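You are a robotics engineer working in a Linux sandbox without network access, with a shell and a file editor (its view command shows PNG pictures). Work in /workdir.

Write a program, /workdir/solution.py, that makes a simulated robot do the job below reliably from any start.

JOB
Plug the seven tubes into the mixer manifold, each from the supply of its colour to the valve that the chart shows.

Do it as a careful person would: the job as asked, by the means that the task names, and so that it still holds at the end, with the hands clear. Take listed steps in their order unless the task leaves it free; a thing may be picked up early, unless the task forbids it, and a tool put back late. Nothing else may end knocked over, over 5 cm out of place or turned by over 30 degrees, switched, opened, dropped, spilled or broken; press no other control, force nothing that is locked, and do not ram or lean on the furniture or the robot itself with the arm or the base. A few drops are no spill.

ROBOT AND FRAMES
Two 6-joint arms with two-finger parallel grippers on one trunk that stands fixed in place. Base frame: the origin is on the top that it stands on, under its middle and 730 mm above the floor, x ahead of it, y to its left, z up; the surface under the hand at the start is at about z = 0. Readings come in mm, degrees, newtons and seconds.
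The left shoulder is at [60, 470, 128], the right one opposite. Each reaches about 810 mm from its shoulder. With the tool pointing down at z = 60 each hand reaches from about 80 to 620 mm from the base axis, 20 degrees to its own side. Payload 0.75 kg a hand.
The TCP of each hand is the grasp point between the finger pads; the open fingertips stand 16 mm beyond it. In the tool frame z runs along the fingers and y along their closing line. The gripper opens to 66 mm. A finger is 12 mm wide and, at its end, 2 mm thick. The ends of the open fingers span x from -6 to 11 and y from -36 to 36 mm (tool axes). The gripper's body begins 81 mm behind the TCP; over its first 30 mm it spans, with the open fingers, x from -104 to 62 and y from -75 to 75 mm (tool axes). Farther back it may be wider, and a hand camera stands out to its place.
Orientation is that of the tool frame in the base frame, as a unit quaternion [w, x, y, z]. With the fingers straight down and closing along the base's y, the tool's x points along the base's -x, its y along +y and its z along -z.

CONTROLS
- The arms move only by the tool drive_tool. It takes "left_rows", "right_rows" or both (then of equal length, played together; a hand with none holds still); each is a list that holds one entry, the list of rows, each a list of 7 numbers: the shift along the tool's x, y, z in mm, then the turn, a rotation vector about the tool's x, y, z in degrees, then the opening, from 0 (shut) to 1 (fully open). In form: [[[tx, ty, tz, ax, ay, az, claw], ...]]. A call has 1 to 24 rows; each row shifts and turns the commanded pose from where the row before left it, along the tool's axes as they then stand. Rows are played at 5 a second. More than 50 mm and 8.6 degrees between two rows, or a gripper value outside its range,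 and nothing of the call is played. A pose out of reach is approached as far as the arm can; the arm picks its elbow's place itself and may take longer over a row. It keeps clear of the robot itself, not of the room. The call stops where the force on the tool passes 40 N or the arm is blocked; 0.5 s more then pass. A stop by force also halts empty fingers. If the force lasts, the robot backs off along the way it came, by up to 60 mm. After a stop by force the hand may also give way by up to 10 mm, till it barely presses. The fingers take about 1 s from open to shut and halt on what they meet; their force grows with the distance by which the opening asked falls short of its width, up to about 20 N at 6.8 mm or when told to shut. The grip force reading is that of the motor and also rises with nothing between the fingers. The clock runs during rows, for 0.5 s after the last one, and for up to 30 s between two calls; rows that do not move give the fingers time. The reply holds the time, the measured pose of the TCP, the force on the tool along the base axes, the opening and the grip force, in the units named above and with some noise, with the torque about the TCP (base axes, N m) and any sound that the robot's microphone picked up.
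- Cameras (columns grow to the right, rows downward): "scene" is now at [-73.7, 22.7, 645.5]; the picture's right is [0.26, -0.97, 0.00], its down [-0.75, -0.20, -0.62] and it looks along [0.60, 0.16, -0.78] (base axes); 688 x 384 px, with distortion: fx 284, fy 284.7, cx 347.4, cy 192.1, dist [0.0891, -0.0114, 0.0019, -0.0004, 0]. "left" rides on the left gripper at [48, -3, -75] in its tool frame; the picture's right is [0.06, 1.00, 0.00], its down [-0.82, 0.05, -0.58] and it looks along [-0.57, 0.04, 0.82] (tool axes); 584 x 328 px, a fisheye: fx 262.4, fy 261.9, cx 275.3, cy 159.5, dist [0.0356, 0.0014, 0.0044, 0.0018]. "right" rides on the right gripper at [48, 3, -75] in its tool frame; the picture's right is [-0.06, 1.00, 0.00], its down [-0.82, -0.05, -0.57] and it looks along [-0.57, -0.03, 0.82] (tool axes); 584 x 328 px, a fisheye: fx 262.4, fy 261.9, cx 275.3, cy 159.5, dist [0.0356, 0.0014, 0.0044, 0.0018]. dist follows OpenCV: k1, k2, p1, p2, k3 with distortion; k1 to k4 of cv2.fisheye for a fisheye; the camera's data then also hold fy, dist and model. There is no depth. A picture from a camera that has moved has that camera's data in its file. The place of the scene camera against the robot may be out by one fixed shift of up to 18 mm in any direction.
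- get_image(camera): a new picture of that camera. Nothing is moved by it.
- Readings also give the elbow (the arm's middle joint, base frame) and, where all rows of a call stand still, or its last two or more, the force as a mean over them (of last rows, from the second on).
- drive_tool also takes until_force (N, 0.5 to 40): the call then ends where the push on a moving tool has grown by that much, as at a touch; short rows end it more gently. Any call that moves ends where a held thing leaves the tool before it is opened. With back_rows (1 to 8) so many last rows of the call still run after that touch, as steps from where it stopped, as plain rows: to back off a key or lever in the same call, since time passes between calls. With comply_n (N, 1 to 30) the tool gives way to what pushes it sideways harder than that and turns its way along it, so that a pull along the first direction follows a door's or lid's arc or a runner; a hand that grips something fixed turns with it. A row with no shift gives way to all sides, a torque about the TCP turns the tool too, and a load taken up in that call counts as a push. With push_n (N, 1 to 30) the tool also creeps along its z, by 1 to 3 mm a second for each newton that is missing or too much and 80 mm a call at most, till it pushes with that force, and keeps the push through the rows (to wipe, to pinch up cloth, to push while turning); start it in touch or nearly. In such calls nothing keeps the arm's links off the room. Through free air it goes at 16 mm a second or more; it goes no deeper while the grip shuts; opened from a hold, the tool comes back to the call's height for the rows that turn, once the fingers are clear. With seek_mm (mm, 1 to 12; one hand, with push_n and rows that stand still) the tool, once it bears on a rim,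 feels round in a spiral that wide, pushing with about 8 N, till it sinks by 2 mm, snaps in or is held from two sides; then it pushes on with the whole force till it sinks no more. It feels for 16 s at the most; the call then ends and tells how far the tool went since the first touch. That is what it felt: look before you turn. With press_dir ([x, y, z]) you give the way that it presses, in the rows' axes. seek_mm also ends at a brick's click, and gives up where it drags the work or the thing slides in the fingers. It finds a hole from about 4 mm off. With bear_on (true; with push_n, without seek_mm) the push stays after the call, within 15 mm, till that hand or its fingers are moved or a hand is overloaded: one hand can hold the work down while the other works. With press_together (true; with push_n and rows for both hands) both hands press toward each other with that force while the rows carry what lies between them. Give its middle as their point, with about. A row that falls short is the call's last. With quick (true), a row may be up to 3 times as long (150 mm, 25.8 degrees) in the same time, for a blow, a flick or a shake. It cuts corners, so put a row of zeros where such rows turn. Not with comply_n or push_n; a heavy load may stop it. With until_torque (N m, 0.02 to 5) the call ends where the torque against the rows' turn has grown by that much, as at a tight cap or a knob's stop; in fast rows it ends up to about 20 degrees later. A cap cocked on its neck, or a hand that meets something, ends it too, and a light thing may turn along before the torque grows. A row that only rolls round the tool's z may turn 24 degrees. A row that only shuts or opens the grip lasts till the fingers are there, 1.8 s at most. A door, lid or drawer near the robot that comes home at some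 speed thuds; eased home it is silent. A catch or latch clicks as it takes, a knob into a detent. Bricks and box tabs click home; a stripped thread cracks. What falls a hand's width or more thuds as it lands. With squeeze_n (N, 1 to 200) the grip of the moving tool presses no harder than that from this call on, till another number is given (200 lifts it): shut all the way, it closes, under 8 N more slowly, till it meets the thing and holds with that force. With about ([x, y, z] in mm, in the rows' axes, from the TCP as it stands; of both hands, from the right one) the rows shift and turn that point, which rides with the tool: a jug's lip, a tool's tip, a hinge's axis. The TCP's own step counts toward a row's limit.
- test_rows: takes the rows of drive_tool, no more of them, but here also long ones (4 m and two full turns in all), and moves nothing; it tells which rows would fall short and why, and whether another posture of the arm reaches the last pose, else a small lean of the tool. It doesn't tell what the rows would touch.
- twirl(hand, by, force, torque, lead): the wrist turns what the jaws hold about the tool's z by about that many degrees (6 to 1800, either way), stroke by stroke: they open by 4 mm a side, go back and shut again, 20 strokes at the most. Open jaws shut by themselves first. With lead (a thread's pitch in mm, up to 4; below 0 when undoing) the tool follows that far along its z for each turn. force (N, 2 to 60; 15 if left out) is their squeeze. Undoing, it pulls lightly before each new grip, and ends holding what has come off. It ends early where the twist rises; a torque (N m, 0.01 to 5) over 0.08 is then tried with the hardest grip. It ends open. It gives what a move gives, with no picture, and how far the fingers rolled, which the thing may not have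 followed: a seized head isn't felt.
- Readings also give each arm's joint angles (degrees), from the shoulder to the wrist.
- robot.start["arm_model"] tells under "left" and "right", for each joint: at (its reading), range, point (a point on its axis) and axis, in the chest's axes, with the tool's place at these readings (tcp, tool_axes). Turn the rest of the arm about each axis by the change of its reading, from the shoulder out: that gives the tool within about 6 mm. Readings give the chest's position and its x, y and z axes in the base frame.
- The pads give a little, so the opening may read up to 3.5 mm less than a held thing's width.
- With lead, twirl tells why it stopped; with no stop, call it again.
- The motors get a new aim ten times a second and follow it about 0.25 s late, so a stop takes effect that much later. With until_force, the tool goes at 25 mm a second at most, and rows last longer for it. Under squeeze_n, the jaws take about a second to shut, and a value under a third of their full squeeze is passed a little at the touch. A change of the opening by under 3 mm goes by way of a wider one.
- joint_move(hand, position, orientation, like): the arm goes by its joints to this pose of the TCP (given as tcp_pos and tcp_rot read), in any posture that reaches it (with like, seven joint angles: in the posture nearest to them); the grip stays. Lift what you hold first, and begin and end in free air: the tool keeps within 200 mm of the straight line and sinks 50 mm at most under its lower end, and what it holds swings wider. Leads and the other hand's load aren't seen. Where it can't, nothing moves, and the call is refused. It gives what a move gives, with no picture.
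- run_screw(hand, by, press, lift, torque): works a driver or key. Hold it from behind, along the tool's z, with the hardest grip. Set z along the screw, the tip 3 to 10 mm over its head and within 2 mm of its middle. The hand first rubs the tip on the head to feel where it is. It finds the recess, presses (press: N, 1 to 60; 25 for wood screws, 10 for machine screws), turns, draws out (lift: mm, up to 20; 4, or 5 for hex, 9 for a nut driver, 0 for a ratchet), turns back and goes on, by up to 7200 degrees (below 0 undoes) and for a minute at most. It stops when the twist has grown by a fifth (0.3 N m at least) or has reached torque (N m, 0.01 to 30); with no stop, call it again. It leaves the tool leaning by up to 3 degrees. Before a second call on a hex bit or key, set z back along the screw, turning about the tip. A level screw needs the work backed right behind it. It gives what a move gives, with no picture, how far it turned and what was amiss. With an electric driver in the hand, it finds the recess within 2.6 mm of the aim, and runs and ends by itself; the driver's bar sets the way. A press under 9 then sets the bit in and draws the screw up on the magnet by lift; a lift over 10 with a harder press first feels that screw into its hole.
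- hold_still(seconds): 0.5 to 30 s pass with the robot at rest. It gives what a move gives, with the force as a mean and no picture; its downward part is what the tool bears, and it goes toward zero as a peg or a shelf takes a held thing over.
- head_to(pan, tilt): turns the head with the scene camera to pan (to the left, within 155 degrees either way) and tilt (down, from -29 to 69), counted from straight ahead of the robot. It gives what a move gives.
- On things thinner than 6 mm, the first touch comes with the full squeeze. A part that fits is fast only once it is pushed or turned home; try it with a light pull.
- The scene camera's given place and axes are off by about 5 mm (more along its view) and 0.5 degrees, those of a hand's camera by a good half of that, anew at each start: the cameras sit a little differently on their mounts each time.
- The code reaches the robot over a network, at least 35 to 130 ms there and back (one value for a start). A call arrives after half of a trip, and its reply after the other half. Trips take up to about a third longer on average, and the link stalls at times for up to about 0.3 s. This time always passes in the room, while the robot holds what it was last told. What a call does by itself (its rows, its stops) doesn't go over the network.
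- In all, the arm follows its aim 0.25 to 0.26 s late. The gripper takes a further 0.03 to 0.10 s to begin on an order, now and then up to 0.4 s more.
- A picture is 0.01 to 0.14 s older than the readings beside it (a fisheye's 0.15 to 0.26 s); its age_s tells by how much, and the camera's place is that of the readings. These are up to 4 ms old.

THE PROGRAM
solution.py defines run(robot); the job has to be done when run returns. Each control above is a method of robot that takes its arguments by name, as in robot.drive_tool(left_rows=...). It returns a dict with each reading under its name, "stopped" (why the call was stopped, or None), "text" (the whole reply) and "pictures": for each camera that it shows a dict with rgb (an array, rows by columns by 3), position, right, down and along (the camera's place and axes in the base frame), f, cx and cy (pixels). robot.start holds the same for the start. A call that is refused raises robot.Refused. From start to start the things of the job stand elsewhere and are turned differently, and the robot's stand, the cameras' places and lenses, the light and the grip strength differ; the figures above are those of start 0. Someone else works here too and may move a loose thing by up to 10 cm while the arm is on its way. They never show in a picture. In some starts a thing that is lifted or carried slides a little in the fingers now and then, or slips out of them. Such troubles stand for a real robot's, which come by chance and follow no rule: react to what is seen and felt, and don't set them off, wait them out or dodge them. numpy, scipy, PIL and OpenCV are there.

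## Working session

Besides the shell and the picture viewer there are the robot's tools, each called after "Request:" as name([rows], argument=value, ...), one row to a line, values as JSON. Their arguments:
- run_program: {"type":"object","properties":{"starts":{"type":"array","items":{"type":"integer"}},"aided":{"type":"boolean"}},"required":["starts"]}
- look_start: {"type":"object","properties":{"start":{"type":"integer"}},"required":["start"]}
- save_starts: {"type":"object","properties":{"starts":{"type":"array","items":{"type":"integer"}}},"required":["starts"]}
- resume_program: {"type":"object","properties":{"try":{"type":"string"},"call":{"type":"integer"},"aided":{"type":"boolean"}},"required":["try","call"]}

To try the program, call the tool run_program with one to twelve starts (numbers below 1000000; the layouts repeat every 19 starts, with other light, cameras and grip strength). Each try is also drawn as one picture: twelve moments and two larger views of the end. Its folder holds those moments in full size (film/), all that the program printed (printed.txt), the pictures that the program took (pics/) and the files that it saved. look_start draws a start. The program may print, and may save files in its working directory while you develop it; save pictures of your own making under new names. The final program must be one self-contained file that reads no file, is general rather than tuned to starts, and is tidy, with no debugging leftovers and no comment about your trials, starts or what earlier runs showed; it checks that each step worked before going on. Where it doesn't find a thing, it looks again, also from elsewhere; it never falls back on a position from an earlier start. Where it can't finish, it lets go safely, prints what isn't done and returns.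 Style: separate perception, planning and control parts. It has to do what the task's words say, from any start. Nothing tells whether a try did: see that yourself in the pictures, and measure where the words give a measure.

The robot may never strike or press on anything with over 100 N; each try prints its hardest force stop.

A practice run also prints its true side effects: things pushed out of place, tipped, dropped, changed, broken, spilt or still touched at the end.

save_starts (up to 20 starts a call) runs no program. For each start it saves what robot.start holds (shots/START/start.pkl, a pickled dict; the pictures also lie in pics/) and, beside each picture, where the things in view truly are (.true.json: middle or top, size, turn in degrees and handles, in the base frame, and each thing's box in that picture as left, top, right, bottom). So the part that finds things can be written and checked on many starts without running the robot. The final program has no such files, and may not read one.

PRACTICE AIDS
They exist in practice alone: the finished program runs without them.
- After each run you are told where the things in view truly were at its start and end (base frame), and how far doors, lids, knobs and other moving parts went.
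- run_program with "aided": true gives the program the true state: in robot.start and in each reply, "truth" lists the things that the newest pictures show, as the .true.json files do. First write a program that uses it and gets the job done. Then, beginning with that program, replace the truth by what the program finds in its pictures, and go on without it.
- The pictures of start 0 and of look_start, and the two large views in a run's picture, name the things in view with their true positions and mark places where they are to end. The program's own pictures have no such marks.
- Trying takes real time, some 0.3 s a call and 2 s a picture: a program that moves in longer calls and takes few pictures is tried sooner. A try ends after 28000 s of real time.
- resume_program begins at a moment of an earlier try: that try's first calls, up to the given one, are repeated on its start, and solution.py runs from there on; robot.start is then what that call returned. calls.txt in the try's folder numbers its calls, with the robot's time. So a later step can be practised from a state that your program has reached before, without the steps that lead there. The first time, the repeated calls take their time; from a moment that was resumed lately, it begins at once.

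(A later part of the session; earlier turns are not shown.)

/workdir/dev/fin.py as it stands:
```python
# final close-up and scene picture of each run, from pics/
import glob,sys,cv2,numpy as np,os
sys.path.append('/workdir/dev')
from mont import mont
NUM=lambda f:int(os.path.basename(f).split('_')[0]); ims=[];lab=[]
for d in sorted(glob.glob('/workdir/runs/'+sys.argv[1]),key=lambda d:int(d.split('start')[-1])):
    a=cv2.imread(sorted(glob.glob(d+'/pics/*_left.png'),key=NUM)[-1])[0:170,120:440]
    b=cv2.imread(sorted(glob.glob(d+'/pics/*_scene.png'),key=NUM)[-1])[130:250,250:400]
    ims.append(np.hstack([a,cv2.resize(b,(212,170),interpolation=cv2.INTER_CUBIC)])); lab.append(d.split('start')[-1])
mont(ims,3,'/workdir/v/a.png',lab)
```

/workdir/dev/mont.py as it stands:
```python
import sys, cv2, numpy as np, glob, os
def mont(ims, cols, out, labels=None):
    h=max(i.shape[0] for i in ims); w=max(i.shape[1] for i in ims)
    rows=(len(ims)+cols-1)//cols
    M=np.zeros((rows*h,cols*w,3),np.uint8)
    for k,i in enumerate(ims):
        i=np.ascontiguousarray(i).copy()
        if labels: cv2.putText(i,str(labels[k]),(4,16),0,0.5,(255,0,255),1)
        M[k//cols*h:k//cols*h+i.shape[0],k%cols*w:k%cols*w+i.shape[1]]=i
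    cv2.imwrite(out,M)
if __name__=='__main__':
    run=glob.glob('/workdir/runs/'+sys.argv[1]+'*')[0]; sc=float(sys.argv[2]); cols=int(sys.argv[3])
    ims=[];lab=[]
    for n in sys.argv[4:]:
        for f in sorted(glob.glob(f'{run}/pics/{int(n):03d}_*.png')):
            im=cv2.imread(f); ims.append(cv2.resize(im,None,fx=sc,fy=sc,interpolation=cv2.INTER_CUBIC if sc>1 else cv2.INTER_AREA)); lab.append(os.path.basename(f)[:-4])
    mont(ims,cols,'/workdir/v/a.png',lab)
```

Request:
run_program(starts=[646003,665251,684504,703753,723003,742251,761500,780737,799990,819225,838475,857717])

```text
start 646003: the program ran to its end; ended at 1051 s after 673 calls; force stops 0; side effects: none; picture: runs/069_start646003/film.png
truly, at the start (base frame, mm): brown tube middle [302.0, 408.0, 5.0]; brown plug middle [181.0, 394.0, 7.0], turned 97.0 degrees; brown plug middle [424.0, 422.0, 7.0], turned 97.0 degrees; white tube middle [412.0, -128.0, 5.0]; white plug middle [297.0, -168.0, 7.0], turned 109.0 degrees; white plug middle [527.0, -87.0, 7.0], turned 109.0 degrees; yellow tube middle [307.0, 505.0, 5.0]; yellow plug middle [186.0, 494.0, 7.0], turned 95.0 degrees; yellow plug middle [428.0, 519.0, 7.0], turned 97.0 degrees; green tube middle [279.0, 23.0, 5.0]; green plug middle [160.0, 47.0, 7.0], turned 78.0 degrees; green plug middle [399.0, -2.0, 7.0], turned 78.0 degrees; orange tube middle [366.0, 357.0, 5.0]; orange plug middle [246.0, 335.0, 7.0], turned 100.0 degrees; orange plug middle [486.0, 379.0, 7.0], turned 100.0 degrees; blue tube middle [351.0, -54.0, 5.0]
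truly, at the end (base frame, mm): brown tube middle [425.0, 269.0, 105.0]; brown plug middle [383.0, 235.0, 40.0], turned -177.0 degrees; brown plug middle [464.0, 301.0, 40.0], turned -23.0 degrees; white tube middle [422.0, 286.0, 105.0]; white plug middle [460.0, 264.0, 40.0], turned -169.0 degrees; white plug middle [392.0, 310.0, 40.0], turned -16.0 degrees; yellow tube middle [418.0, 213.0, 106.0]; yellow plug middle [379.0, 197.0, 40.0], turned -135.0 degrees; yellow plug middle [455.0, 226.0, 40.0], turned -34.0 degrees; green tube middle [423.0, 231.0, 103.0]; green plug middle [450.0, 189.0, 40.0], turned 143.0 degrees; green plug middle [388.0, 272.0, 41.0], turned 45.0 degrees; orange tube middle [407.0, 118.0, 105.0]; orange plug middle [365.0, 85.0, 41.0], turned -102.0 degrees; orange plug middle [445.0, 150.0, 40.0], turned -84.0 degrees; blue tube middle [404.0, 137.0, 105.0]
All seven tubes are plugged in as the chart shows.

start 665251: the program ran to its end; ended at 1079 s after 679 calls; force stops 0; side effects: none; picture: runs/069_start665251/film.png
truly, at the start (base frame, mm): brown tube middle [315.0, 451.0, 5.0]; brown plug middle [206.0, 506.0, 7.0], turned 62.0 degrees; brown plug middle [425.0, 397.0, 7.0], turned 65.0 degrees; white tube middle [373.0, -126.0, 5.0]; white plug middle [253.0, -148.0, 7.0], turned 100.0 degrees; white plug middle [493.0, -104.0, 7.0], turned 100.0 degrees; yellow tube middle [307.0, 462.0, 8.0]; yellow plug middle [229.0, 369.0, 8.0], turned -38.0 degrees; yellow plug middle [392.0, 550.0, 8.0], turned -46.0 degrees; green tube middle [347.0, 21.0, 5.0]; green plug middle [225.0, 32.0, 7.0], turned 85.0 degrees; green plug middle [468.0, 10.0, 7.0], turned 85.0 degrees; orange tube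 middle [385.0, 368.0, 5.0]; orange plug middle [263.0, 367.0, 7.0], turned 91.0 degrees; orange plug middle [507.0, 368.0, 7.0], turned 90.0 degrees; blue tube middle [271.0, -2.0, 5.0]
truly, at the end (base frame, mm): brown tube middle [361.0, 269.0, 105.0]; brown plug middle [331.0, 224.0, 40.0], turned -136.0 degrees; brown plug middle [387.0, 312.0, 41.0], turned -46.0 degrees; white tube middle [353.0, 285.0, 105.0]; white plug middle [395.0, 275.0, 40.0], turned -179.0 degrees; white plug middle [316.0, 298.0, 40.0], turned -36.0 degrees; yellow tube middle [372.0, 214.0, 106.0]; yellow plug middle [339.0, 186.0, 40.0], turned -163.0 degrees; yellow plug middle [402.0, 238.0, 40.0], turned -47.0 degrees; green tube middle [370.0, 231.0, 103.0]; green plug middle [410.0, 201.0, 40.0], turned 178.0 degrees; green plug middle [324.0, 261.0, 40.0], turned -1.0 degrees; orange tube middle [390.0, 120.0, 105.0]; orange plug middle [362.0, 75.0, 40.0], turned -179.0 degrees; orange plug middle [417.0, 163.0, 40.0], turned 2.0 degrees; blue tube middle [382.0, 135.0, 105.0]
All seven tubes are plugged in as the chart shows.

start 684504: the program ran to its end; ended at 1033 s after 670 calls; force stops 0; side effects: none; picture: runs/069_start684504/film.png
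truly, at the start (base frame, mm): brown tube middle [457.0, 434.0, 5.0]; brown plug middle [335.0, 423.0, 7.0], turned 95.0 degrees; brown plug middle [578.0, 444.0, 7.0], turned 95.0 degrees; white tube middle [465.0, -65.0, 5.0]; white plug middle [344.0, -77.0, 7.0], turned 95.0 degrees; white plug middle [587.0, -54.0, 7.0], turned 95.0 degrees; yellow tube middle [443.0, 509.0, 5.0]; yellow plug middle [321.0, 515.0, 7.0], turned 86.0 degrees; yellow plug middle [565.0, 507.0, 7.0], turned 90.0 degrees; green tube middle [316.0, 39.0, 6.0]; green plug middle [211.0, 100.0, 7.0], turned 58.0 degrees; green plug middle [428.0, -9.0, 7.0], turned 68.0 degrees; orange tube middle [321.0, 351.0, 5.0]; orange plug middle [200.0, 349.0, 7.0], turned 91.0 degrees; orange plug middle [443.0, 353.0, 7.0], turned 91.0 degrees; blue tube middle [259.0, -13.0, 5.0]
truly, at the end (base frame, mm): brown tube middle [376.0, 262.0, 105.0]; brown plug middle [341.0, 221.0, 41.0], turned -178.0 degrees; brown plug middle [409.0, 300.0, 40.0], turned -33.0 degrees; white tube middle [370.0, 278.0, 105.0]; white plug middle [411.0, 263.0, 40.0], turned -166.0 degrees; white plug middle [336.0, 296.0, 40.0], turned 1.0 degrees; yellow tube middle [380.0, 205.0, 106.0]; yellow plug middle [343.0, 183.0, 40.0], turned -179.0 degrees; yellow plug middle [413.0, 224.0, 40.0], turned -33.0 degrees; green tube middle [380.0, 224.0, 103.0]; green plug middle [415.0, 187.0, 41.0], turned -169.0 degrees; green plug middle [338.0, 258.0, 40.0], turned -4.0 degrees; orange tube middle [384.0, 109.0, 105.0]; orange plug middle [350.0, 69.0, 40.0], turned -100.0 degrees; orange plug middle [417.0, 148.0, 40.0], turned -74.0 degrees; blue tube middle [378.0, 127.0, 106.0]
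All seven tubes are plugged in as the chart shows.

start 703753: the program ran to its end; ended at 1031 s after 657 calls; force stops 0; side effects: none; picture: runs/069_start703753/film.png
truly, at the start (base frame, mm): brown tube middle [307.0, 444.0, 5.0]; brown plug middle [192.0, 485.0, 7.0], turned 70.0 degrees; brown plug middle [421.0, 401.0, 7.0], turned 70.0 degrees; white tube middle [403.0, -107.0, 5.0]; white plug middle [286.0, -140.0, 7.0], turned 105.0 degrees; white plug middle [520.0, -73.0, 7.0], turned 105.0 degrees; yellow tube middle [472.0, 530.0, 5.0]; yellow plug middle [350.0, 536.0, 7.0], turned 86.0 degrees; yellow plug middle [594.0, 529.0, 7.0], turned 91.0 degrees; green tube middle [391.0, 14.0, 5.0]; green plug middle [269.0, 21.0, 7.0], turned 86.0 degrees; green plug middle [512.0, 6.0, 7.0], turned 86.0 degrees; orange tube middle [380.0, 347.0, 5.0]; orange plug middle [259.0, 332.0, 7.0], turned 97.0 degrees; orange plug middle [501.0, 361.0, 7.0], turned 97.0 degrees; blue tube middle [363.0, -87.0, 7.0]
truly, at the end (base frame, mm): brown tube middle [400.0, 255.0, 105.0]; brown plug middle [363.0, 219.0, 40.0], turned -157.0 degrees; brown plug middle [439.0, 289.0, 40.0], turned -39.0 degrees; white tube middle [397.0, 271.0, 105.0]; white plug middle [437.0, 252.0, 40.0], turned 180.0 degrees; white plug middle [367.0, 294.0, 41.0], turned -25.0 degrees; yellow tube middle [399.0, 198.0, 106.0]; yellow plug middle [360.0, 180.0, 41.0], turned -135.0 degrees; yellow plug middle [435.0, 214.0, 40.0], turned -44.0 degrees; green tube middle [400.0, 215.0, 103.0]; green plug middle [433.0, 176.0, 40.0], turned -45.0 degrees; green plug middle [365.0, 256.0, 40.0], turned -134.0 degrees; orange tube middle [393.0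, 103.0, 105.0]; orange plug middle [354.0, 67.0, 40.0], turned -134.0 degrees; orange plug middle [430.0, 137.0, 40.0], turned -42.0 degrees; blue tube middle [389.0, 120.0, 105.0]
All seven tubes are plugged in as the chart shows.

start 723003: the program ran to its end; ended at 1035 s after 656 calls; force stops 0; side effects: none; picture: runs/069_start723003/film.png
truly, at the start (base frame, mm): brown tube middle [500.0, 436.0, 5.0]; brown plug middle [386.0, 393.0, 7.0], turned 111.0 degrees; brown plug middle [615.0, 476.0, 7.0], turned 108.0 degrees; white tube middle [403.0, -92.0, 5.0]; white plug middle [281.0, -98.0, 7.0], turned 93.0 degrees; white plug middle [525.0, -86.0, 7.0], turned 93.0 degrees; yellow tube middle [309.0, 514.0, 5.0]; yellow plug middle [190.0, 542.0, 7.0], turned 77.0 degrees; yellow plug middle [427.0, 486.0, 7.0], turned 77.0 degrees; green tube middle [338.0, 21.0, 5.0]; green plug middle [216.0, 25.0, 7.0], turned 88.0 degrees; green plug middle [460.0, 18.0, 7.0], turned 88.0 degrees; orange tube middle [383.0, 352.0, 5.0]; orange plug middle [262.0, 362.0, 7.0], turned 85.0 degrees; orange plug middle [505.0, 342.0, 7.0], turned 85.0 degrees; blue tube middle [270.0, -48.0, 5.0]
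truly, at the end (base frame, mm): brown tube middle [385.0, 265.0, 105.0]; brown plug middle [347.0, 227.0, 41.0], turned -177.0 degrees; brown plug middle [420.0, 300.0, 41.0], turned -45.0 degrees; white tube middle [381.0, 281.0, 105.0]; white plug middle [420.0, 262.0, 40.0], turned -180.0 degrees; white plug middle [348.0, 302.0, 40.0], turned -13.0 degrees; yellow tube middle [385.0, 208.0, 106.0]; yellow plug middle [346.0, 188.0, 40.0], turned -178.0 degrees; yellow plug middle [419.0, 224.0, 41.0], turned -44.0 degrees; green tube middle [387.0, 227.0, 103.0]; green plug middle [418.0, 187.0, 40.0], turned 180.0 degrees; green plug middle [348.0, 264.0, 40.0], turned -2.0 degrees; orange tube middle [381.0, 111.0, 105.0]; orange plug middle [344.0, 75.0, 40.0], turned 92.0 degrees; orange plug middle [417.0, 148.0, 40.0], turned 92.0 degrees; blue tube middle [378.0, 129.0, 105.0]
All seven tubes are plugged in as the chart shows.

start 742251: the program ran to its end; ended at 996 s after 636 calls; force stops 0; side effects: none; picture: runs/069_start742251/film.png
truly, at the start (base frame, mm): brown tube middle [331.0, 416.0, 5.0]; brown plug middle [209.0, 426.0, 7.0], turned 85.0 degrees; brown plug middle [452.0, 406.0, 7.0], turned 85.0 degrees; white tube middle [357.0, -133.0, 5.0]; white plug middle [237.0, -112.0, 7.0], turned 80.0 degrees; white plug middle [478.0, -154.0, 7.0], turned 80.0 degrees; yellow tube middle [446.0, 536.0, 5.0]; yellow plug middle [327.0, 566.0, 7.0], turned 76.0 degrees; yellow plug middle [564.0, 506.0, 7.0], turned 76.0 degrees; green tube middle [324.0, 1.0, 5.0]; green plug middle [202.0, 3.0, 7.0], turned 89.0 degrees; green plug middle [446.0, -1.0, 7.0], turned 89.0 degrees; orange tube middle [376.0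, 363.0, 5.0]; orange plug middle [254.0, 367.0, 7.0], turned 88.0 degrees; orange plug middle [498.0, 360.0, 7.0], turned 88.0 degrees; blue tube middle [417.0, -59.0, 5.0]
truly, at the end (base frame, mm): brown tube middle [345.0, 260.0, 104.0]; brown plug middle [315.0, 215.0, 40.0], turned 176.0 degrees; brown plug middle [371.0, 303.0, 40.0], turned -44.0 degrees; white tube middle [336.0, 276.0, 106.0]; white plug middle [379.0, 266.0, 40.0], turned 180.0 degrees; white plug middle [300.0, 290.0, 41.0], turned -22.0 degrees; yellow tube middle [356.0, 205.0, 107.0]; yellow plug middle [322.0, 178.0, 41.0], turned -167.0 degrees; yellow plug middle [386.0, 229.0, 41.0], turned -45.0 degrees; green tube middle [354.0, 223.0, 103.0]; green plug middle [393.0, 192.0, 40.0], turned 179.0 degrees; green plug middle [308.0, 252.0, 40.0], turned -2.0 degrees; orange tube middle [373.0, 112.0, 105.0]; orange plug middle [344.0, 67.0, 40.0], turned 146.0 degrees; orange plug middle [400.0, 154.0, 40.0], turned 46.0 degrees; blue tube middle [365.0, 127.0, 105.0]
All seven tubes are plugged in as the chart shows.

start 761500: the program ran to its end; ended at 1147 s after 743 calls; force stops 0; side effects: none; picture: runs/069_start761500/film.png
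truly, at the start (base frame, mm): brown tube middle [290.0, 395.0, 5.0]; brown plug middle [168.0, 385.0, 7.0], turned 95.0 degrees; brown plug middle [411.0, 405.0, 7.0], turned 95.0 degrees; white tube middle [341.0, -128.0, 5.0]; white plug middle [219.0, -138.0, 7.0], turned 95.0 degrees; white plug middle [462.0, -117.0, 7.0], turned 95.0 degrees; yellow tube middle [419.0, 494.0, 5.0]; yellow plug middle [326.0, 416.0, 7.0], turned 128.0 degrees; yellow plug middle [506.0, 579.0, 7.0], turned 136.0 degrees; green tube middle [347.0, 24.0, 5.0]; green plug middle [226.0, 45.0, 7.0], turned 80.0 degrees; green plug middle [467.0, 2.0, 7.0], turned 80.0 degrees; orange tube middle [353.0, 373.0, 5.0]; orange plug middle [231.0, 367.0, 7.0], turned 93.0 degrees; orange plug middle [475.0, 379.0, 7.0], turned 93.0 degrees; blue tube middle [343.0, -60.0, 5.0]
truly, at the end (base frame, mm): brown tube middle [350.0, 257.0, 105.0]; brown plug middle [316.0, 217.0, 41.0], turned -177.0 degrees; brown plug middle [383.0, 297.0, 41.0], turned -44.0 degrees; white tube middle [345.0, 274.0, 105.0]; white plug middle [386.0, 259.0, 40.0], turned -180.0 degrees; white plug middle [311.0, 292.0, 40.0], turned 17.0 degrees; yellow tube middle [354.0, 201.0, 106.0]; yellow plug middle [319.0, 179.0, 40.0], turned -123.0 degrees; yellow plug middle [389.0, 221.0, 41.0], turned -44.0 degrees; green tube middle [354.0, 217.0, 103.0]; green plug middle [391.0, 184.0, 40.0], turned -1.0 degrees; green plug middle [314.0, 255.0, 40.0], turned -180.0 degrees; orange tube middle [361.0, 106.0, 105.0]; orange plug middle [327.0, 66.0, 41.0], turned -131.0 degrees; orange plug middle [393.0, 145.0, 40.0], turned -43.0 degrees; blue tube middle [355.0, 123.0, 105.0]
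Setback: the brown plug did not click in.
All seven tubes are plugged in as the chart shows.

start 780737: the program ran to its end; ended at 1329 s after 834 calls; force stops 0; side effects: none; picture: runs/069_start780737/film.png
truly, at the start (base frame, mm): brown tube middle [220.0, 338.0, 6.0]; brown plug middle [109.0, 288.0, 7.0], turned 114.0 degrees; brown plug middle [331.0, 388.0, 8.0], turned 115.0 degrees; white tube middle [267.0, -118.0, 6.0]; white plug middle [160.0, -176.0, 7.0], turned 118.0 degrees; white plug middle [374.0, -58.0, 8.0], turned 120.0 degrees; yellow tube middle [409.0, 530.0, 5.0]; yellow plug middle [287.0, 522.0, 7.0], turned 94.0 degrees; yellow plug middle [531.0, 538.0, 7.0], turned 94.0 degrees; green tube middle [329.0, 115.0, 6.0]; green plug middle [207.0, 115.0, 21.0], turned 89.0 degrees; green plug middle [453.0, 115.0, 18.0], turned 94.0 degrees; orange tube middle [315.0, 374.0, 5.0]; orange plug middle [193.0, 379.0, 7.0], turned 88.0 degrees; orange plug middle [437.0, 369.0, 7.0], turned 88.0 degrees; blue tube middle [331.0, -79.0, 5.0]
truly, at the end (base frame, mm): brown tube middle [337.0, 273.0, 104.0]; brown plug middle [298.0, 236.0, 40.0], turned -170.0 degrees; brown plug middle [373.0, 308.0, 40.0], turned -44.0 degrees; white tube middle [333.0, 290.0, 105.0]; white plug middle [372.0, 271.0, 40.0], turned 178.0 degrees; white plug middle [301.0, 312.0, 40.0], turned 32.0 degrees; yellow tube middle [334.0, 217.0, 106.0]; yellow plug middle [296.0, 198.0, 40.0], turned -133.0 degrees; yellow plug middle [370.0, 233.0, 40.0], turned -45.0 degrees; green tube middle [338.0, 233.0, 103.0]; green plug middle [368.0, 195.0, 40.0], turned 179.0 degrees; green plug middle [299.0, 273.0, 40.0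], turned 43.0 degrees; orange tube middle [330.0, 122.0, 105.0]; orange plug middle [292.0, 84.0, 40.0], turned -133.0 degrees; orange plug middle [366.0, 156.0, 40.0], turned -43.0 degrees; blue tube middle [326.0, 139.0, 105.0]
All seven tubes are plugged in as the chart shows.

start 799990: the program ran to its end; ended at 1281 s after 782 calls; force stops 0; side effects: none; picture: runs/069_start799990/film.png
truly, at the start (base frame, mm): brown tube middle [288.0, 309.0, 30.0]; brown plug middle [224.0, 210.0, 11.0], turned 138.0 degrees; brown plug middle [355.0, 407.0, 11.0], turned 152.0 degrees; white tube middle [405.0, -131.0, 5.0]; white plug middle [284.0, -126.0, 7.0], turned 87.0 degrees; white plug middle [527.0, -137.0, 7.0], turned 87.0 degrees; yellow tube middle [307.0, 474.0, 5.0]; yellow plug middle [192.0, 433.0, 7.0], turned 110.0 degrees; yellow plug middle [422.0, 516.0, 7.0], turned 110.0 degrees; green tube middle [375.0, 18.0, 24.0]; green plug middle [266.0, 69.0, 43.0], turned 67.0 degrees; green plug middle [486.0, -30.0, 9.0], turned 69.0 degrees; orange tube middle [382.0, 397.0, 5.0]; orange plug middle [261.0, 406.0, 8.0], turned 84.0 degrees; orange plug middle [504.0, 390.0, 7.0], turned 88.0 degrees; blue tube middle [362.0, 10.0, 4.0]
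truly, at the end (base frame, mm): brown tube middle [350.0, 284.0, 105.0]; brown plug middle [311.0, 248.0, 41.0], turned 150.0 degrees; brown plug middle [386.0, 320.0, 40.0], turned 0.0 degrees; white tube middle [348.0, 302.0, 105.0]; white plug middle [385.0, 282.0, 40.0], turned 179.0 degrees; white plug middle [314.0, 323.0, 40.0], turned 19.0 degrees; yellow tube middle [349.0, 227.0, 106.0]; yellow plug middle [309.0, 209.0, 40.0], turned -180.0 degrees; yellow plug middle [383.0, 244.0, 40.0], turned -44.0 degrees; green tube middle [351.0, 246.0, 103.0]; green plug middle [382.0, 206.0, 40.0], turned 178.0 degrees; green plug middle [313.0, 285.0, 40.0], turned 20.0 degrees; orange tube middle [343.0, 133.0, 105.0]; orange plug middle [305.0, 96.0, 40.0], turned -179.0 degrees; orange plug middle [380.0, 168.0, 40.0], turned 2.0 degrees; blue tube middle [340.0, 149.0, 105.0]
All seven tubes are plugged in as the chart shows.

start 819225: the program ran to its end; ended at 1117 s after 720 calls; force stops 0; side effects: none; picture: runs/069_start819225/film.png
truly, at the start (base frame, mm): brown tube middle [285.0, 392.0, 24.0]; brown plug middle [223.0, 496.0, 8.0], turned -149.0 degrees; brown plug middle [345.0, 287.0, 42.0], turned -151.0 degrees; white tube middle [340.0, -124.0, 5.0]; white plug middle [221.0, -99.0, 7.0], turned 78.0 degrees; white plug middle [460.0, -149.0, 7.0], turned 78.0 degrees; yellow tube middle [305.0, 405.0, 11.0]; yellow plug middle [199.0, 345.0, 8.0], turned -61.0 degrees; yellow plug middle [410.0, 467.0, 7.0], turned -59.0 degrees; green tube middle [389.0, 1.0, 5.0]; green plug middle [267.0, 5.0, 7.0], turned 88.0 degrees; green plug middle [510.0, -3.0, 7.0], turned 88.0 degrees; orange tube middle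 [367.0, 387.0, 6.0]; orange plug middle [245.0, 392.0, 8.0], turned -4.0 degrees; orange plug middle [489.0, 375.0, 8.0], turned 174.0 degrees; blue tube middle [288.0, -24.0, 5.0]
truly, at the end (base frame, mm): brown tube middle [383.0, 269.0, 105.0]; brown plug middle [415.0, 308.0, 40.0], turned 136.0 degrees; brown plug middle [349.0, 227.0, 41.0], turned 33.0 degrees; white tube middle [378.0, 286.0, 105.0]; white plug middle [418.0, 270.0, 40.0], turned -178.0 degrees; white plug middle [343.0, 302.0, 40.0], turned -19.0 degrees; yellow tube middle [389.0, 213.0, 106.0]; yellow plug middle [352.0, 189.0, 40.0], turned 136.0 degrees; yellow plug middle [422.0, 232.0, 40.0], turned 2.0 degrees; green tube middle [389.0, 231.0, 104.0]; green plug middle [424.0, 194.0, 40.0], turned -179.0 degrees; green plug middle [346.0, 264.0, 41.0], turned -13.0 degrees; orange tube middle [395.0, 118.0, 105.0]; orange plug middle [362.0, 76.0, 40.0], turned -178.0 degrees; orange plug middle [427.0, 156.0, 40.0], turned 3.0 degrees; blue tube middle [389.0, 133.0, 105.0]
All seven tubes are plugged in as the chart shows.

start 838475: the program ran to its end; ended at 1051 s after 657 calls; force stops 0; side effects: none; picture: runs/069_start838475/film.png
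truly, at the start (base frame, mm): brown tube middle [194.0, 357.0, 6.0]; brown plug middle [82.0, 309.0, 7.0], turned 115.0 degrees; brown plug middle [310.0, 397.0, 7.0], turned 109.0 degrees; white tube middle [284.0, -105.0, 5.0]; white plug middle [162.0, -110.0, 7.0], turned 92.0 degrees; white plug middle [406.0, -101.0, 7.0], turned 92.0 degrees; yellow tube middle [322.0, 554.0, 5.0]; yellow plug middle [201.0, 569.0, 7.0], turned 83.0 degrees; yellow plug middle [443.0, 539.0, 7.0], turned 83.0 degrees; green tube middle [238.0, 20.0, 5.0]; green plug middle [116.0, 35.0, 7.0], turned 83.0 degrees; green plug middle [359.0, 6.0, 7.0], turned 83.0 degrees; orange tube middle [206.0, 354.0, 9.0]; orange plug middle [84.0, 346.0, 8.0], turned 95.0 degrees; orange plug middle [328.0, 357.0, 8.0], turned 90.0 degrees; blue tube middle [281.0, -41.0, 5.0]
truly, at the end (base frame, mm): brown tube middle [275.0, 254.0, 105.0]; brown plug middle [235.0, 220.0, 40.0], turned 138.0 degrees; brown plug middle [313.0, 288.0, 40.0], turned 3.0 degrees; white tube middle [272.0, 272.0, 105.0]; white plug middle [310.0, 251.0, 41.0], turned 180.0 degrees; white plug middle [241.0, 295.0, 40.0], turned 9.0 degrees; yellow tube middle [270.0, 198.0, 106.0]; yellow plug middle [231.0, 182.0, 40.0], turned -124.0 degrees; yellow plug middle [307.0, 213.0, 40.0], turned -44.0 degrees; green tube middle [273.0, 212.0, 103.0]; green plug middle [304.0, 175.0, 40.0], turned -46.0 degrees; green plug middle [238.0, 257.0, 40.0], turned -124.0 degrees; orange tube middle [261.0, 104.0, 105.0]; orange plug middle [222.0, 69.0, 40.0], turned 172.0 degrees; orange plug middle [299.0, 137.0, 40.0], turned 2.0 degrees; blue tube middle [257.0, 121.0, 106.0]
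All seven tubes are plugged in as the chart shows.

start 857717: the program ran to its end; ended at 2382 s after 1347 calls; force stops 0; side effects: none; picture: runs/069_start857717/film.png
truly, at the start (base frame, mm): brown tube middle [448.0, 405.0, 5.0]; brown plug middle [327.0, 399.0, 7.0], turned 94.0 degrees; brown plug middle [570.0, 409.0, 7.0], turned 91.0 degrees; white tube middle [261.0, -110.0, 5.0]; white plug middle [140.0, -128.0, 7.0], turned 98.0 degrees; white plug middle [382.0, -93.0, 7.0], turned 98.0 degrees; yellow tube middle [481.0, 481.0, 5.0]; yellow plug middle [359.0, 475.0, 7.0], turned 93.0 degrees; yellow plug middle [603.0, 487.0, 7.0], turned 93.0 degrees; green tube middle [349.0, -2.0, 5.0]; green plug middle [227.0, 1.0, 7.0], turned 89.0 degrees; green plug middle [471.0, -5.0, 7.0], turned 89.0 degrees; orange tube middle [366.0, 370.0, 5.0]; orange plug middle [244.0, 368.0, 7.0], turned 91.0 degrees; orange plug middle [488.0, 373.0, 7.0], turned 91.0 degrees; blue tube middle [369.0, -52.0, 5.0]
truly, at the end (base frame, mm): brown tube middle [401.0, 271.0, 106.0]; brown plug middle [365.0, 249.0, 40.0], turned -125.0 degrees; brown plug middle [436.0, 289.0, 40.0], turned -44.0 degrees; white tube middle [385.0, 212.0, 114.0]; white plug middle [437.0, 251.0, 43.0], turned -120.0 degrees; white plug middle [302.0, 160.0, 84.0], turned -5.0 degrees; yellow tube middle [403.0, 205.0, 105.0]; yellow plug middle [366.0, 211.0, 40.0], turned -121.0 degrees; yellow plug middle [438.0, 213.0, 40.0], turned -44.0 degrees; green tube middle [401.0, 231.0, 98.0]; green plug middle [439.0, 175.0, 40.0], turned -138.0 degrees; green plug middle [364.0, 287.0, 40.0], turned -82.0 degrees; orange tube middle [408.0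, 107.0, 89.0]; orange plug middle [369.0, 98.0, 41.0], turned -170.0 degrees; orange plug middle [440.0, 137.0, 40.0], turned -32.0 degrees; blue tube middle [405.0, 139.0, 101.0]
Setback: the left arm fell short: stopped in row 8 (left hand): the arm was blocked; the commanded pose is now the measured one.
Setback: the left arm fell short: stopped in row 4 (left hand): the arm was blocked; the commanded pose is now the measured one.
Setback: the left arm fell short: stopped in row 5 (left hand): the arm was blocked; the commanded pose is now the measured one.
Setback: the left arm fell short: stopped in row 9 (left hand): the arm was blocked; the commanded pose is now the measured one.
Setback: the left arm fell short: stopped in row 9 (left hand): the arm was blocked; the commanded pose is now the measured one.
Setback: the fingers missed the white plug.
Setback: the left arm fell short: stopped in row 9 (left hand): the arm was blocked; the commanded pose is now the measured one.
Setback: the free white plug was not found.
Setback: the left arm fell short: stopped in row 9 (left hand): the arm was blocked; the commanded pose is now the measured one.
Setback: the fingers missed the white plug.
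Setback: the white plug has moved.
Setback: the fingers missed the white plug.
Setback: the left arm fell short: stopped in row 9 (left hand): the arm was blocked; the commanded pose is now the measured one.
Setback: the left arm fell short: stopped in row 9 (left hand): the arm was blocked; the commanded pose is now the measured one.
Setback: the free white plug was not found.
Setback: the white tube was not seen at its supply.
Setback: the fingers missed the white plug.
Setback: the fingers missed the white plug.
Setback: the fingers missed the white plug.
Setback: the free white plug was not found.
Setback: the free white plug is out of reach.
Setback: the fingers missed the white plug.
Setback: the fingers missed the white plug.
Setback: the free white plug was not found.
Setback: the free white plug was not found.
Setback: the left arm fell short: stopped in row 9 (left hand): the arm was blocked; the commanded pose is now the measured one.
Not done: white valve.
```

```bash
cd /workdir; d=runs/069_start857717; grep -n -i "block" $d/calls.txt | cut -c1-220 | head; sed -n '1,3p' $d/calls.txt | cut -c1-300; ls $d/pics | wc -l; ls $d/film; python3 dev/fin.py '069*'
```

```text
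1 0.1 s get_image
2 0.2 s get_image
3 3.4 s drive_tool
814
00_0s.png
01_234s.png
02_992s.png
03_1261s.png
04_1604s.png
05_1809s.png
06_1937s.png
07_2030s.png
08_2140s.png
09_2229s.png
10_2304s.png
11_2382s.png
```

View /workdir/runs/069_start857717/film.png

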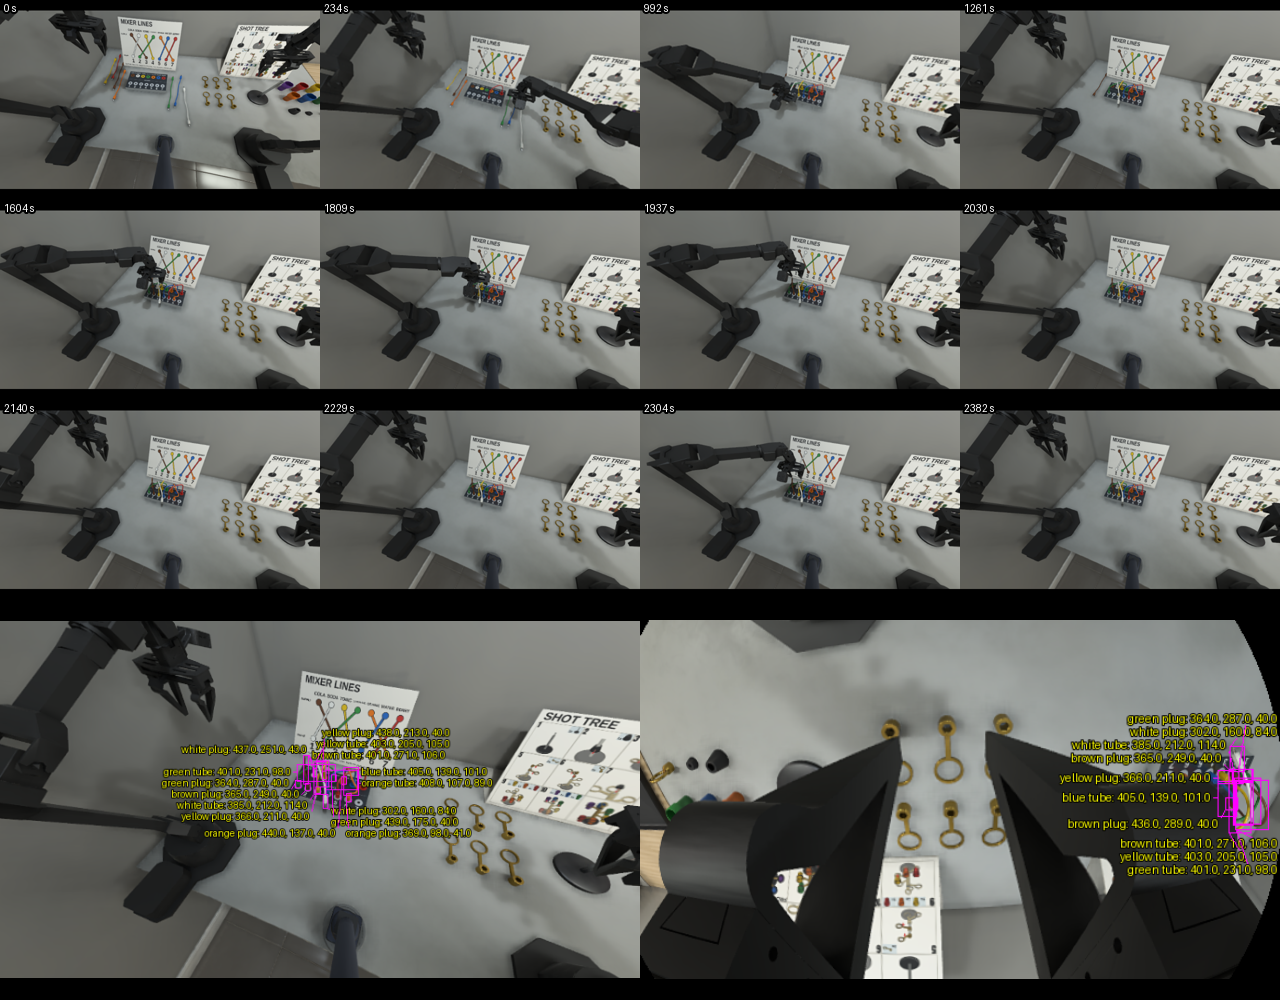

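View /workdir/v/a.png

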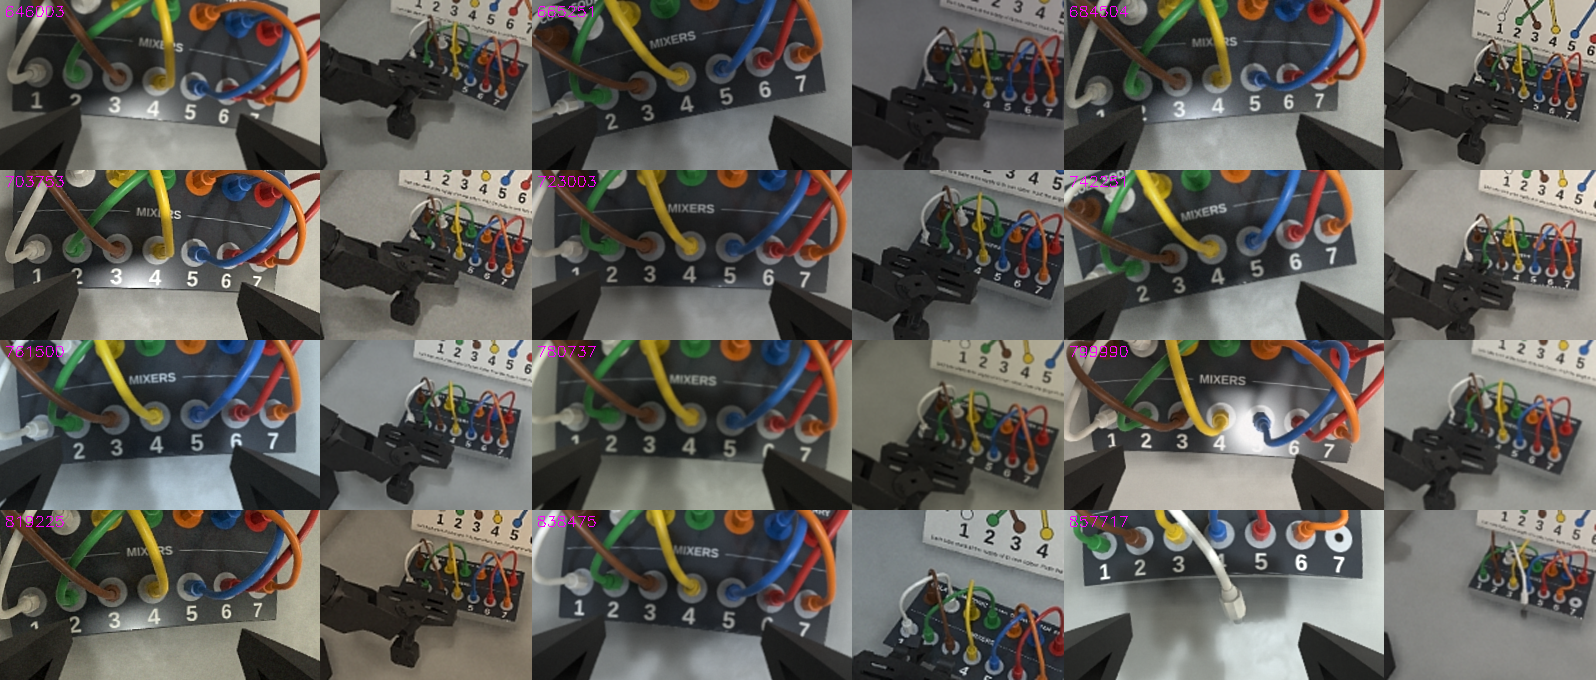

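```bash
cd /workdir && cat src/12_chart.py; cat dev/lib.py; sed -n 1,114p src/10_camera.py; grep -n "def name_colours" -A14 src/*.py;  grep -n "def find_manifold" -B32 -A22 src/11_manifold.py; ls runs/069_start857717/pics | head -14
```

```text
# ---- The chart ----

def name_colours(samples):
    """Gives each of seven colour samples a different one of the seven names."""
    logs = [np.log(np.array(c) + 0.15) for c in (samples, list(PAINTS.values()))]
    seen, known = (c - c.mean(0) for c in logs)
    return [COLOURS[i] for i in linear_sum_assignment(length(seen[:, None] - known) ** 2)[1]]


def read_chart(view):
    """The chart's pose and the colours that end at valves 1 to 7; None if it is not in view."""
    paper = blur(view.balanced.min(-1), 1.0)
    beside = np.array([[0, 0, 0], [0, 25.5, 0], [0, -25.5, 0]])

    def best(feet, yaws):
        found = []
        for yaw in yaws:
            R = turn(Z, yaw) @ turn(Y, -CHART_SLOPE)
            values = view.at(paper, feet[:, None, None, None] + (DISCS[:, :, None] + beside) @ R.T)
            blank = values[..., 1:].min(-1)
            scores = (np.clip(blank - values[..., 0], -0.1, 0.8) + 0.3 * ramp(blank, 0.6, 0.9)).sum((1, 2))
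            found.append((scores.max(), yaw, Pose(feet[scores.argmax()], R)))
        return max(found, key=lambda entry: entry[0])

    _, yaw, pose = best(level_grid((250, 800), (-250, 550), 0, 8).reshape(-1, 3), range(-36, 37, 4))
    score, _, pose = best(pose.p + level_grid((-10, 11), (-10, 11), 0, 2).reshape(-1, 3), range(yaw - 4, yaw + 5))
    spots = pose(DISCS[VALVE])
    valves = name_colours(view.at(view.balanced, spots))
    legible = all(view.at(view.tints[colour], spot) > 0.3 for colour, spot in zip(valves, spots) if colour != "white")
    return (pose, valves) if legible and score > 10 else None
import glob,pickle,sys,os,json
for _f in sorted(glob.glob('/workdir/src/*.py')): exec(compile(open(_f).read(),_f,'exec'))
sys.path.append('/workdir/dev')
from mont import mont
np.set_printoptions(precision=2,suppress=True,linewidth=200)
def shot(s): return pickle.load(open(f'/workdir/shots/{s}/start.pkl','rb'))
def up(rgb,k): return cv2.resize(np.ascontiguousarray(rgb[:,:,::-1]),None,fx=k,fy=k,interpolation=cv2.INTER_CUBIC)
def dots(im,uv,k,col=(255,0,255),r=1,off=(0,0)):
    for u in uv.reshape(-1,2):
        if np.all(np.abs(u)<5000): cv2.circle(im,tuple(int(v) for v in np.round((u-off+.5)*k-.5)),r,col,-1)
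def rays(v,uv):
    uv=np.asarray(uv,float).reshape(-1,1,2); K=np.array([[v.focal[0],0,v.centre[0]],[0,v.focal[1],v.centre[1]],[0,0,1]])
    n=(cv2.fisheye.undistortPoints(uv,K,v.dist[:4]) if v.fisheye else cv2.undistortPoints(uv,K,v.dist)).reshape(-1,2)
    return unit(np.c_[n,np.ones(len(n))])@v.pose.R.T
def tcp(r,side='left'): return Pose(np.array(r[side+'_tcp_pos'],float),Rotation.from_quat(np.roll(r[side+'_tcp_rot'],-1)).as_matrix())
def calviews(s):
    """calibrated views of run 010"""
    K,x,N=pickle.load(open('/workdir/dev/sol.pkl','rb'))[s]; M=pickle.load(open('/workdir/dev/cal.pkl','rb'))[s][0]
    Mt=Pose(M.p+[x[0],x[1],x[15]],turn_by([x[16],x[17],x[2]])@M.R)
    L=pickle.load(open(f'/workdir/runs/010_start{s}/log.pkl','rb')); V=[]
    for tag,r,p in L[1:]:
        v=View(p['pictures']['left']); T=K.pose(K.joints(tcp(r))+x[3:9]); v.pose=T*Pose(x[9:12],turn_by(x[12:15]))*N; v.hide_fingers(T,66); v.truth=p.get('truth'); V.append(v)
    sc=View(L[0][2]['pictures']['scene']); F=find_manifold(sc); sc.pose.p+=Mt.p-F.p; sc.truth=L[0][2].get('truth')
    return Mt,sc,V
class Log:
    def __init__(s,run):
        s.dir=sorted(glob.glob(f'/workdir/runs/{run}'))[-1]; s.d=pickle.load(open(s.dir+'/log.pkl','rb')); s.name=os.path.basename(s.dir)
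    def view(s,i):
        d=s.d['views'][i]; v=View.__new__(View); v.rgb=cv2.imdecode(d['png'],1); v.pose=Pose(*d['pose']); v.id=i
        for k in('focal','centre','dist','fisheye','truth','n','where','width'): setattr(v,k,d[k])
        v.clear=np.pad(np.ones(np.array(v.rgb.shape[:2])-4,np.float32),2)
        if d['tool']: v.tool=Pose(*d['tool']); v.hide_fingers(v.tool,d['width'])
        return v
    def un(s,x):
        if isinstance(x,tuple):
            if x[0]=='view':
                v=s.view(x[1]); v.pose=Pose(x[2],x[3]); return v.riding(v.pose) if x[4] else v
            if x[0]=='room':
                r=Room(); vars(r).update(s.un(x[1])); return r
            return Pose(*x[1:]) if x[0]=='pose' else Tube(*x[1:])
        if isinstance(x,list): return [s.un(y) for y in x]
        if isinstance(x,dict): return {k:s.un(y) for k,y in x.items()}
        return x
    def calls(s,name,colour=None,ns=None):
        for nm,n,a,r in s.d['calls']:
            if nm==name and (colour is None or a[1]==colour) and (ns is None or n in ns): yield n,s.un(a),s.un(r)
def draw_plug(v,plug,half=45,k=3,col=(255,0,255),others=()):
    c=np.round(v.project(plug.p)).astype(int); im=up(cv2.getRectSubPix(v.rgb,(2*half+1,2*half+1),tuple(map(float,c))),k)
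    for pl,cc in [(plug,col)]+[(o,(255,255,0)) for o in others]:
        p,al,f1,f2,_,sh=PLUG_EDGES[:6]; e=pl.local(v.pose.p)-p; f=((e*f1).sum(1)>0).astype(int)+((e*f2).sum(1)>0); m=(f==1)|((f==2)&(sh>0))
        dots(im,v.project(pl(p[m])),k,cc,1,c-half)
    return im

def draw_held(v,plug,half=40,k=4):
    c=np.round(v.project(plug.p)).astype(int); im=up(cv2.getRectSubPix(v.rgb,(2*half+1,2*half+1),tuple(map(float,c))),k)
    dots(im,v.project(plug(HELD_EDGES[0])),k,(255,255,0),1,c-half); return im
def rooms():
    for s,(a,b,c,d) in pickle.load(open('/workdir/dev/rooms.pkl','rb')).items():
        r=Room(); r.manifold=Pose(a,b); r.chart=Pose(c,d); r.supplies=COLOURS; r.valves=['white','green','brown','yellow','blue','red','orange']; yield s,r


# ======================================================================================
# Perception
# ======================================================================================

def sample(image, uv):
    """Bilinear image values at pixel positions of any shape."""
    flat = uv.reshape(-1, 2).astype(np.float32)
    count = len(flat)
    grid = np.resize(flat, (count // 1024 + 1, 1024, 2))
    values = cv2.remap(image, grid, None, cv2.INTER_LINEAR)
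    return values.reshape((-1,) + image.shape[2:])[:count].reshape(uv.shape[:-1] + image.shape[2:])


def blur(image, sigma):
    return cv2.GaussianBlur(image.astype(np.float32), (0, 0), sigma)


class View:
    """A picture with the model of its camera."""

    def __init__(self, picture):
        self.rgb = np.asarray(picture["rgb"], np.uint8)
        u, _, vt = np.linalg.svd(np.array([picture[k] for k in ("right", "down", "along")], float).T)
        self.pose = Pose(np.array(picture["position"], float), u @ vt)
        self.focal = np.array([picture["f"], picture.get("fy", picture["f"])], float)
        self.centre = np.array([picture["cx"], picture["cy"]], float)
        self.dist = np.resize(np.append(picture.get("dist", []), np.zeros(5)), 5)
        self.fisheye = picture.get("model") == "fisheye"
        self.clear = np.pad(np.ones(np.array(self.rgb.shape[:2]) - 4, np.float32), 2)

    def project(self, points):
        x, y, z = np.moveaxis(self.pose.local(points), -1, 0)
        d = self.dist
        if self.fisheye:
            r = np.hypot(x, y) + 1e-9
            t = np.arctan2(r, z)
            t2 = t * t
            k = t * (1 + t2 * (d[0] + t2 * (d[1] + t2 * (d[2] + t2 * d[3])))) / r
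            a, b = x * k, y * k
        else:
            z = np.maximum(z, 0.5 * np.hypot(x, y))
            x, y = x / z, y / z
            r2 = x * x + y * y
            k = 1 + r2 * (d[0] + r2 * (d[1] + r2 * d[4]))
            a = x * k + 2 * d[2] * x * y + d[3] * (r2 + 2 * x * x)
            b = y * k + d[2] * (r2 + 2 * y * y) + 2 * d[3] * x * y
        return np.stack([a, b], -1) * self.focal + self.centre

    def hide_fingers(self, tool, width):
        """Marks the fingers and the rim of the lens as showing nothing of the bench."""
        corners = np.array(FINGER_OUTLINE + FINGER_OUTLINE[:1]) + width / 2 * Y
        outline = np.concatenate([np.linspace(a, b, 8) for a, b in zip(corners, corners[1:])])
        for side in (1, -1):
            polygon = [np.round(self.project(tool(outline * [1, side, 1]))).astype(np.int32)]
            cv2.fillPoly(self.clear, polygon, 0)
            cv2.polylines(self.clear, polygon, True, 0, 7)
        rows, columns = np.indices(self.clear.shape)
        self.clear[np.hypot(columns - self.centre[0], rows - self.centre[1]) > 1.15 * self.focal[0]] = 0

    def riding(self, mount):
        """The same picture with the tool frame as its frame and nothing hidden."""
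        view = copy.copy(self)
        view.balanced, view.tints = self.balanced, self.tints
        view.pose, view.clear = mount, np.ones_like(self.clear)
        return view

    def sees(self, points):
        return sample(self.clear, self.project(points)) > 0.99

    def at(self, image, points):
        return sample(image, self.project(points))

    @cached_property
    def balanced(self):
        """The picture without its colour cast, scaled so that the table nearby is about 1."""
        rgb = blur(self.rgb, 0.6)
        pixels = rgb[(self.clear > 0) & (rgb.min(-1) > 40) & (rgb.max(-1) < 250)]
        rgb /= np.median(pixels / pixels.mean(-1, keepdims=True), axis=0)
        value = rgb.max(-1)
        typical = np.percentile(value[self.clear > 0], 75)
        table = (np.ptp(rgb, axis=-1) < 0.12 * value) & (value > 0.55 * typical) & (self.clear > 0)
        light = (blur(value * table, 14) + 0.02 * typical) / (blur(table, 14) + 0.02)
        return (rgb / light[..., None]).astype(np.float32)

    @cached_property
    def tints(self):
        """For each colour, a picture of how much each pixel looks like it (0 to 1)."""
        hue, saturation, value = cv2.split(cv2.cvtColor(self.balanced, cv2.COLOR_RGB2HSV))
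        chroma = saturation * value
        spans = {"red": (-15, 9), "orange": (14, 32), "yellow": (40, 60), "green": (100, 160), "blue": (200, 235)}
        tints = {name: ramp(np.abs(wrap(hue - (a + b) / 2)), (b - a) / 2 + 6, (b - a) / 2)
                 * ramp(saturation, 0.06, 0.45) * ramp(chroma, 0.04, 0.1) for name, (a, b) in spans.items()}
        tints["blue"] *= ramp(chroma, 0.13, 0.25)

        # Brown has the hue of orange and brass that of yellow; both are duller.
        vivid = ramp(value + 0.7 * chroma, 1.0, 1.2)
        if self.fisheye:
            vivid = np.maximum(vivid, ramp(saturation, 0.63, 0.72) * ramp(chroma, 0.2, 0.35))
        orange, yellow = (cv2.dilate(blur(vivid * (tints[name] > 0.3), 0.6), np.ones((5, 5)))
                          for name in ("orange", "yellow"))
        tints["brown"] = np.minimum(tints["orange"] * (1.2 if self.fisheye else 3), 1) * (1 - orange)
        tints["orange"] *= orange
        tints["yellow"] *= 0.2 + 0.8 * yellow

        around = cv2.morphologyEx(blur(value, 1), cv2.MORPH_OPEN, np.ones((41, 41) if self.fisheye else (9, 9)))
        tints["white"] = ramp(value - np.maximum(around, 0.95), 0.06, 0.25) * ramp(saturation, 0.2, 0.1)
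        return tints


def level_grid(x_range, y_range, z, step):
    xs, ys = np.meshgrid(np.arange(*x_range, step), np.arange(*y_range, step), indexing="ij")
    return np.stack([xs, ys, np.full(xs.shape, z)], -1).astype(float)
src/12_chart.py:5:def name_colours(samples):
src/12_chart.py-6-    """Gives each of seven colour samples a different one of the seven names."""
src/12_chart.py-7-    logs = [np.log(np.array(c) + 0.15) for c in (samples, list(PAINTS.values()))]
src/12_chart.py-8-    seen, known = (c - c.mean(0) for c in logs)
src/12_chart.py-9-    return [COLOURS[i] for i in linear_sum_assignment(length(seen[:, None] - known) ** 2)[1]]
src/12_chart.py-10-
src/12_chart.py-11-
src/12_chart.py-12-def read_chart(view):
src/12_chart.py-13-    """The chart's pose and the colours that end at valves 1 to 7; None if it is not in view."""
src/12_chart.py-14-    paper = blur(view.balanced.min(-1), 1.0)
src/12_chart.py-15-    beside = np.array([[0, 0, 0], [0, 25.5, 0], [0, -25.5, 0]])
src/12_chart.py-16-
src/12_chart.py-17-    def best(feet, yaws):
src/12_chart.py-18-        found = []
src/12_chart.py-19-        for yaw in yaws:
1-
2-
3-# ---- The manifold ----
4-
5:def find_manifold(view):
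6-    """Searches the whole table for the two rows of rings; None if they are not in view."""
7-    step = 2.0
8-    grid = level_grid((60, 720), (-400, 640), MANIFOLD_HEIGHT, step)
9-    uv = view.project(grid)
10-    top = sample(blur(view.rgb, 0.6), uv)
11-    radius = np.hypot(*np.mgrid[-10:11, -10:11]) * step
12-    ring = blur((radius > HOLE_RADIUS) & (radius < RING_RADIUS), 0.7)
13-    light = np.log(top.max(-1) + 15)
14-    match = np.pad(cv2.matchTemplate(light, ring, cv2.TM_CCOEFF_NORMED), 10)
15-    match = blur(cv2.dilate(np.clip(match, 0, 1) ** 3 * sample(view.clear, uv), np.ones((3, 3))), 0.8)
16-    best, pose = 2.5, None
17-    for yaw in np.arange(-90, 90, 1.5):
18-        R = turn(Z, yaw)
19-        offsets = np.round(SOCKETS.reshape(-1, 3) @ R.T / step).astype(int)
20-        votes = sum(np.roll(match, (-i, -j), (0, 1)) for i, j, _ in offsets)
21-        if votes.max() > best:
22-            best, pose = votes.max(), Pose(grid[np.unravel_index(votes.argmax(), votes.shape)], R)
23-    if pose is None:
24-        return None
25-    colourful = np.ptp(ring_colours(view, pose), axis=-1).mean(-1)
26-    if colourful[VALVE] > colourful[SUPPLY]:
27-        pose = Pose(pose.p, pose.R @ turn(Z, 180))
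000_left.json
000_left.png
000_right.json
000_right.png
000_scene.json
000_scene.png
001_left.json
001_left.png
002_right.json
002_right.png
008_scene.json
008_scene.png
010_left.json
010_left.png
```

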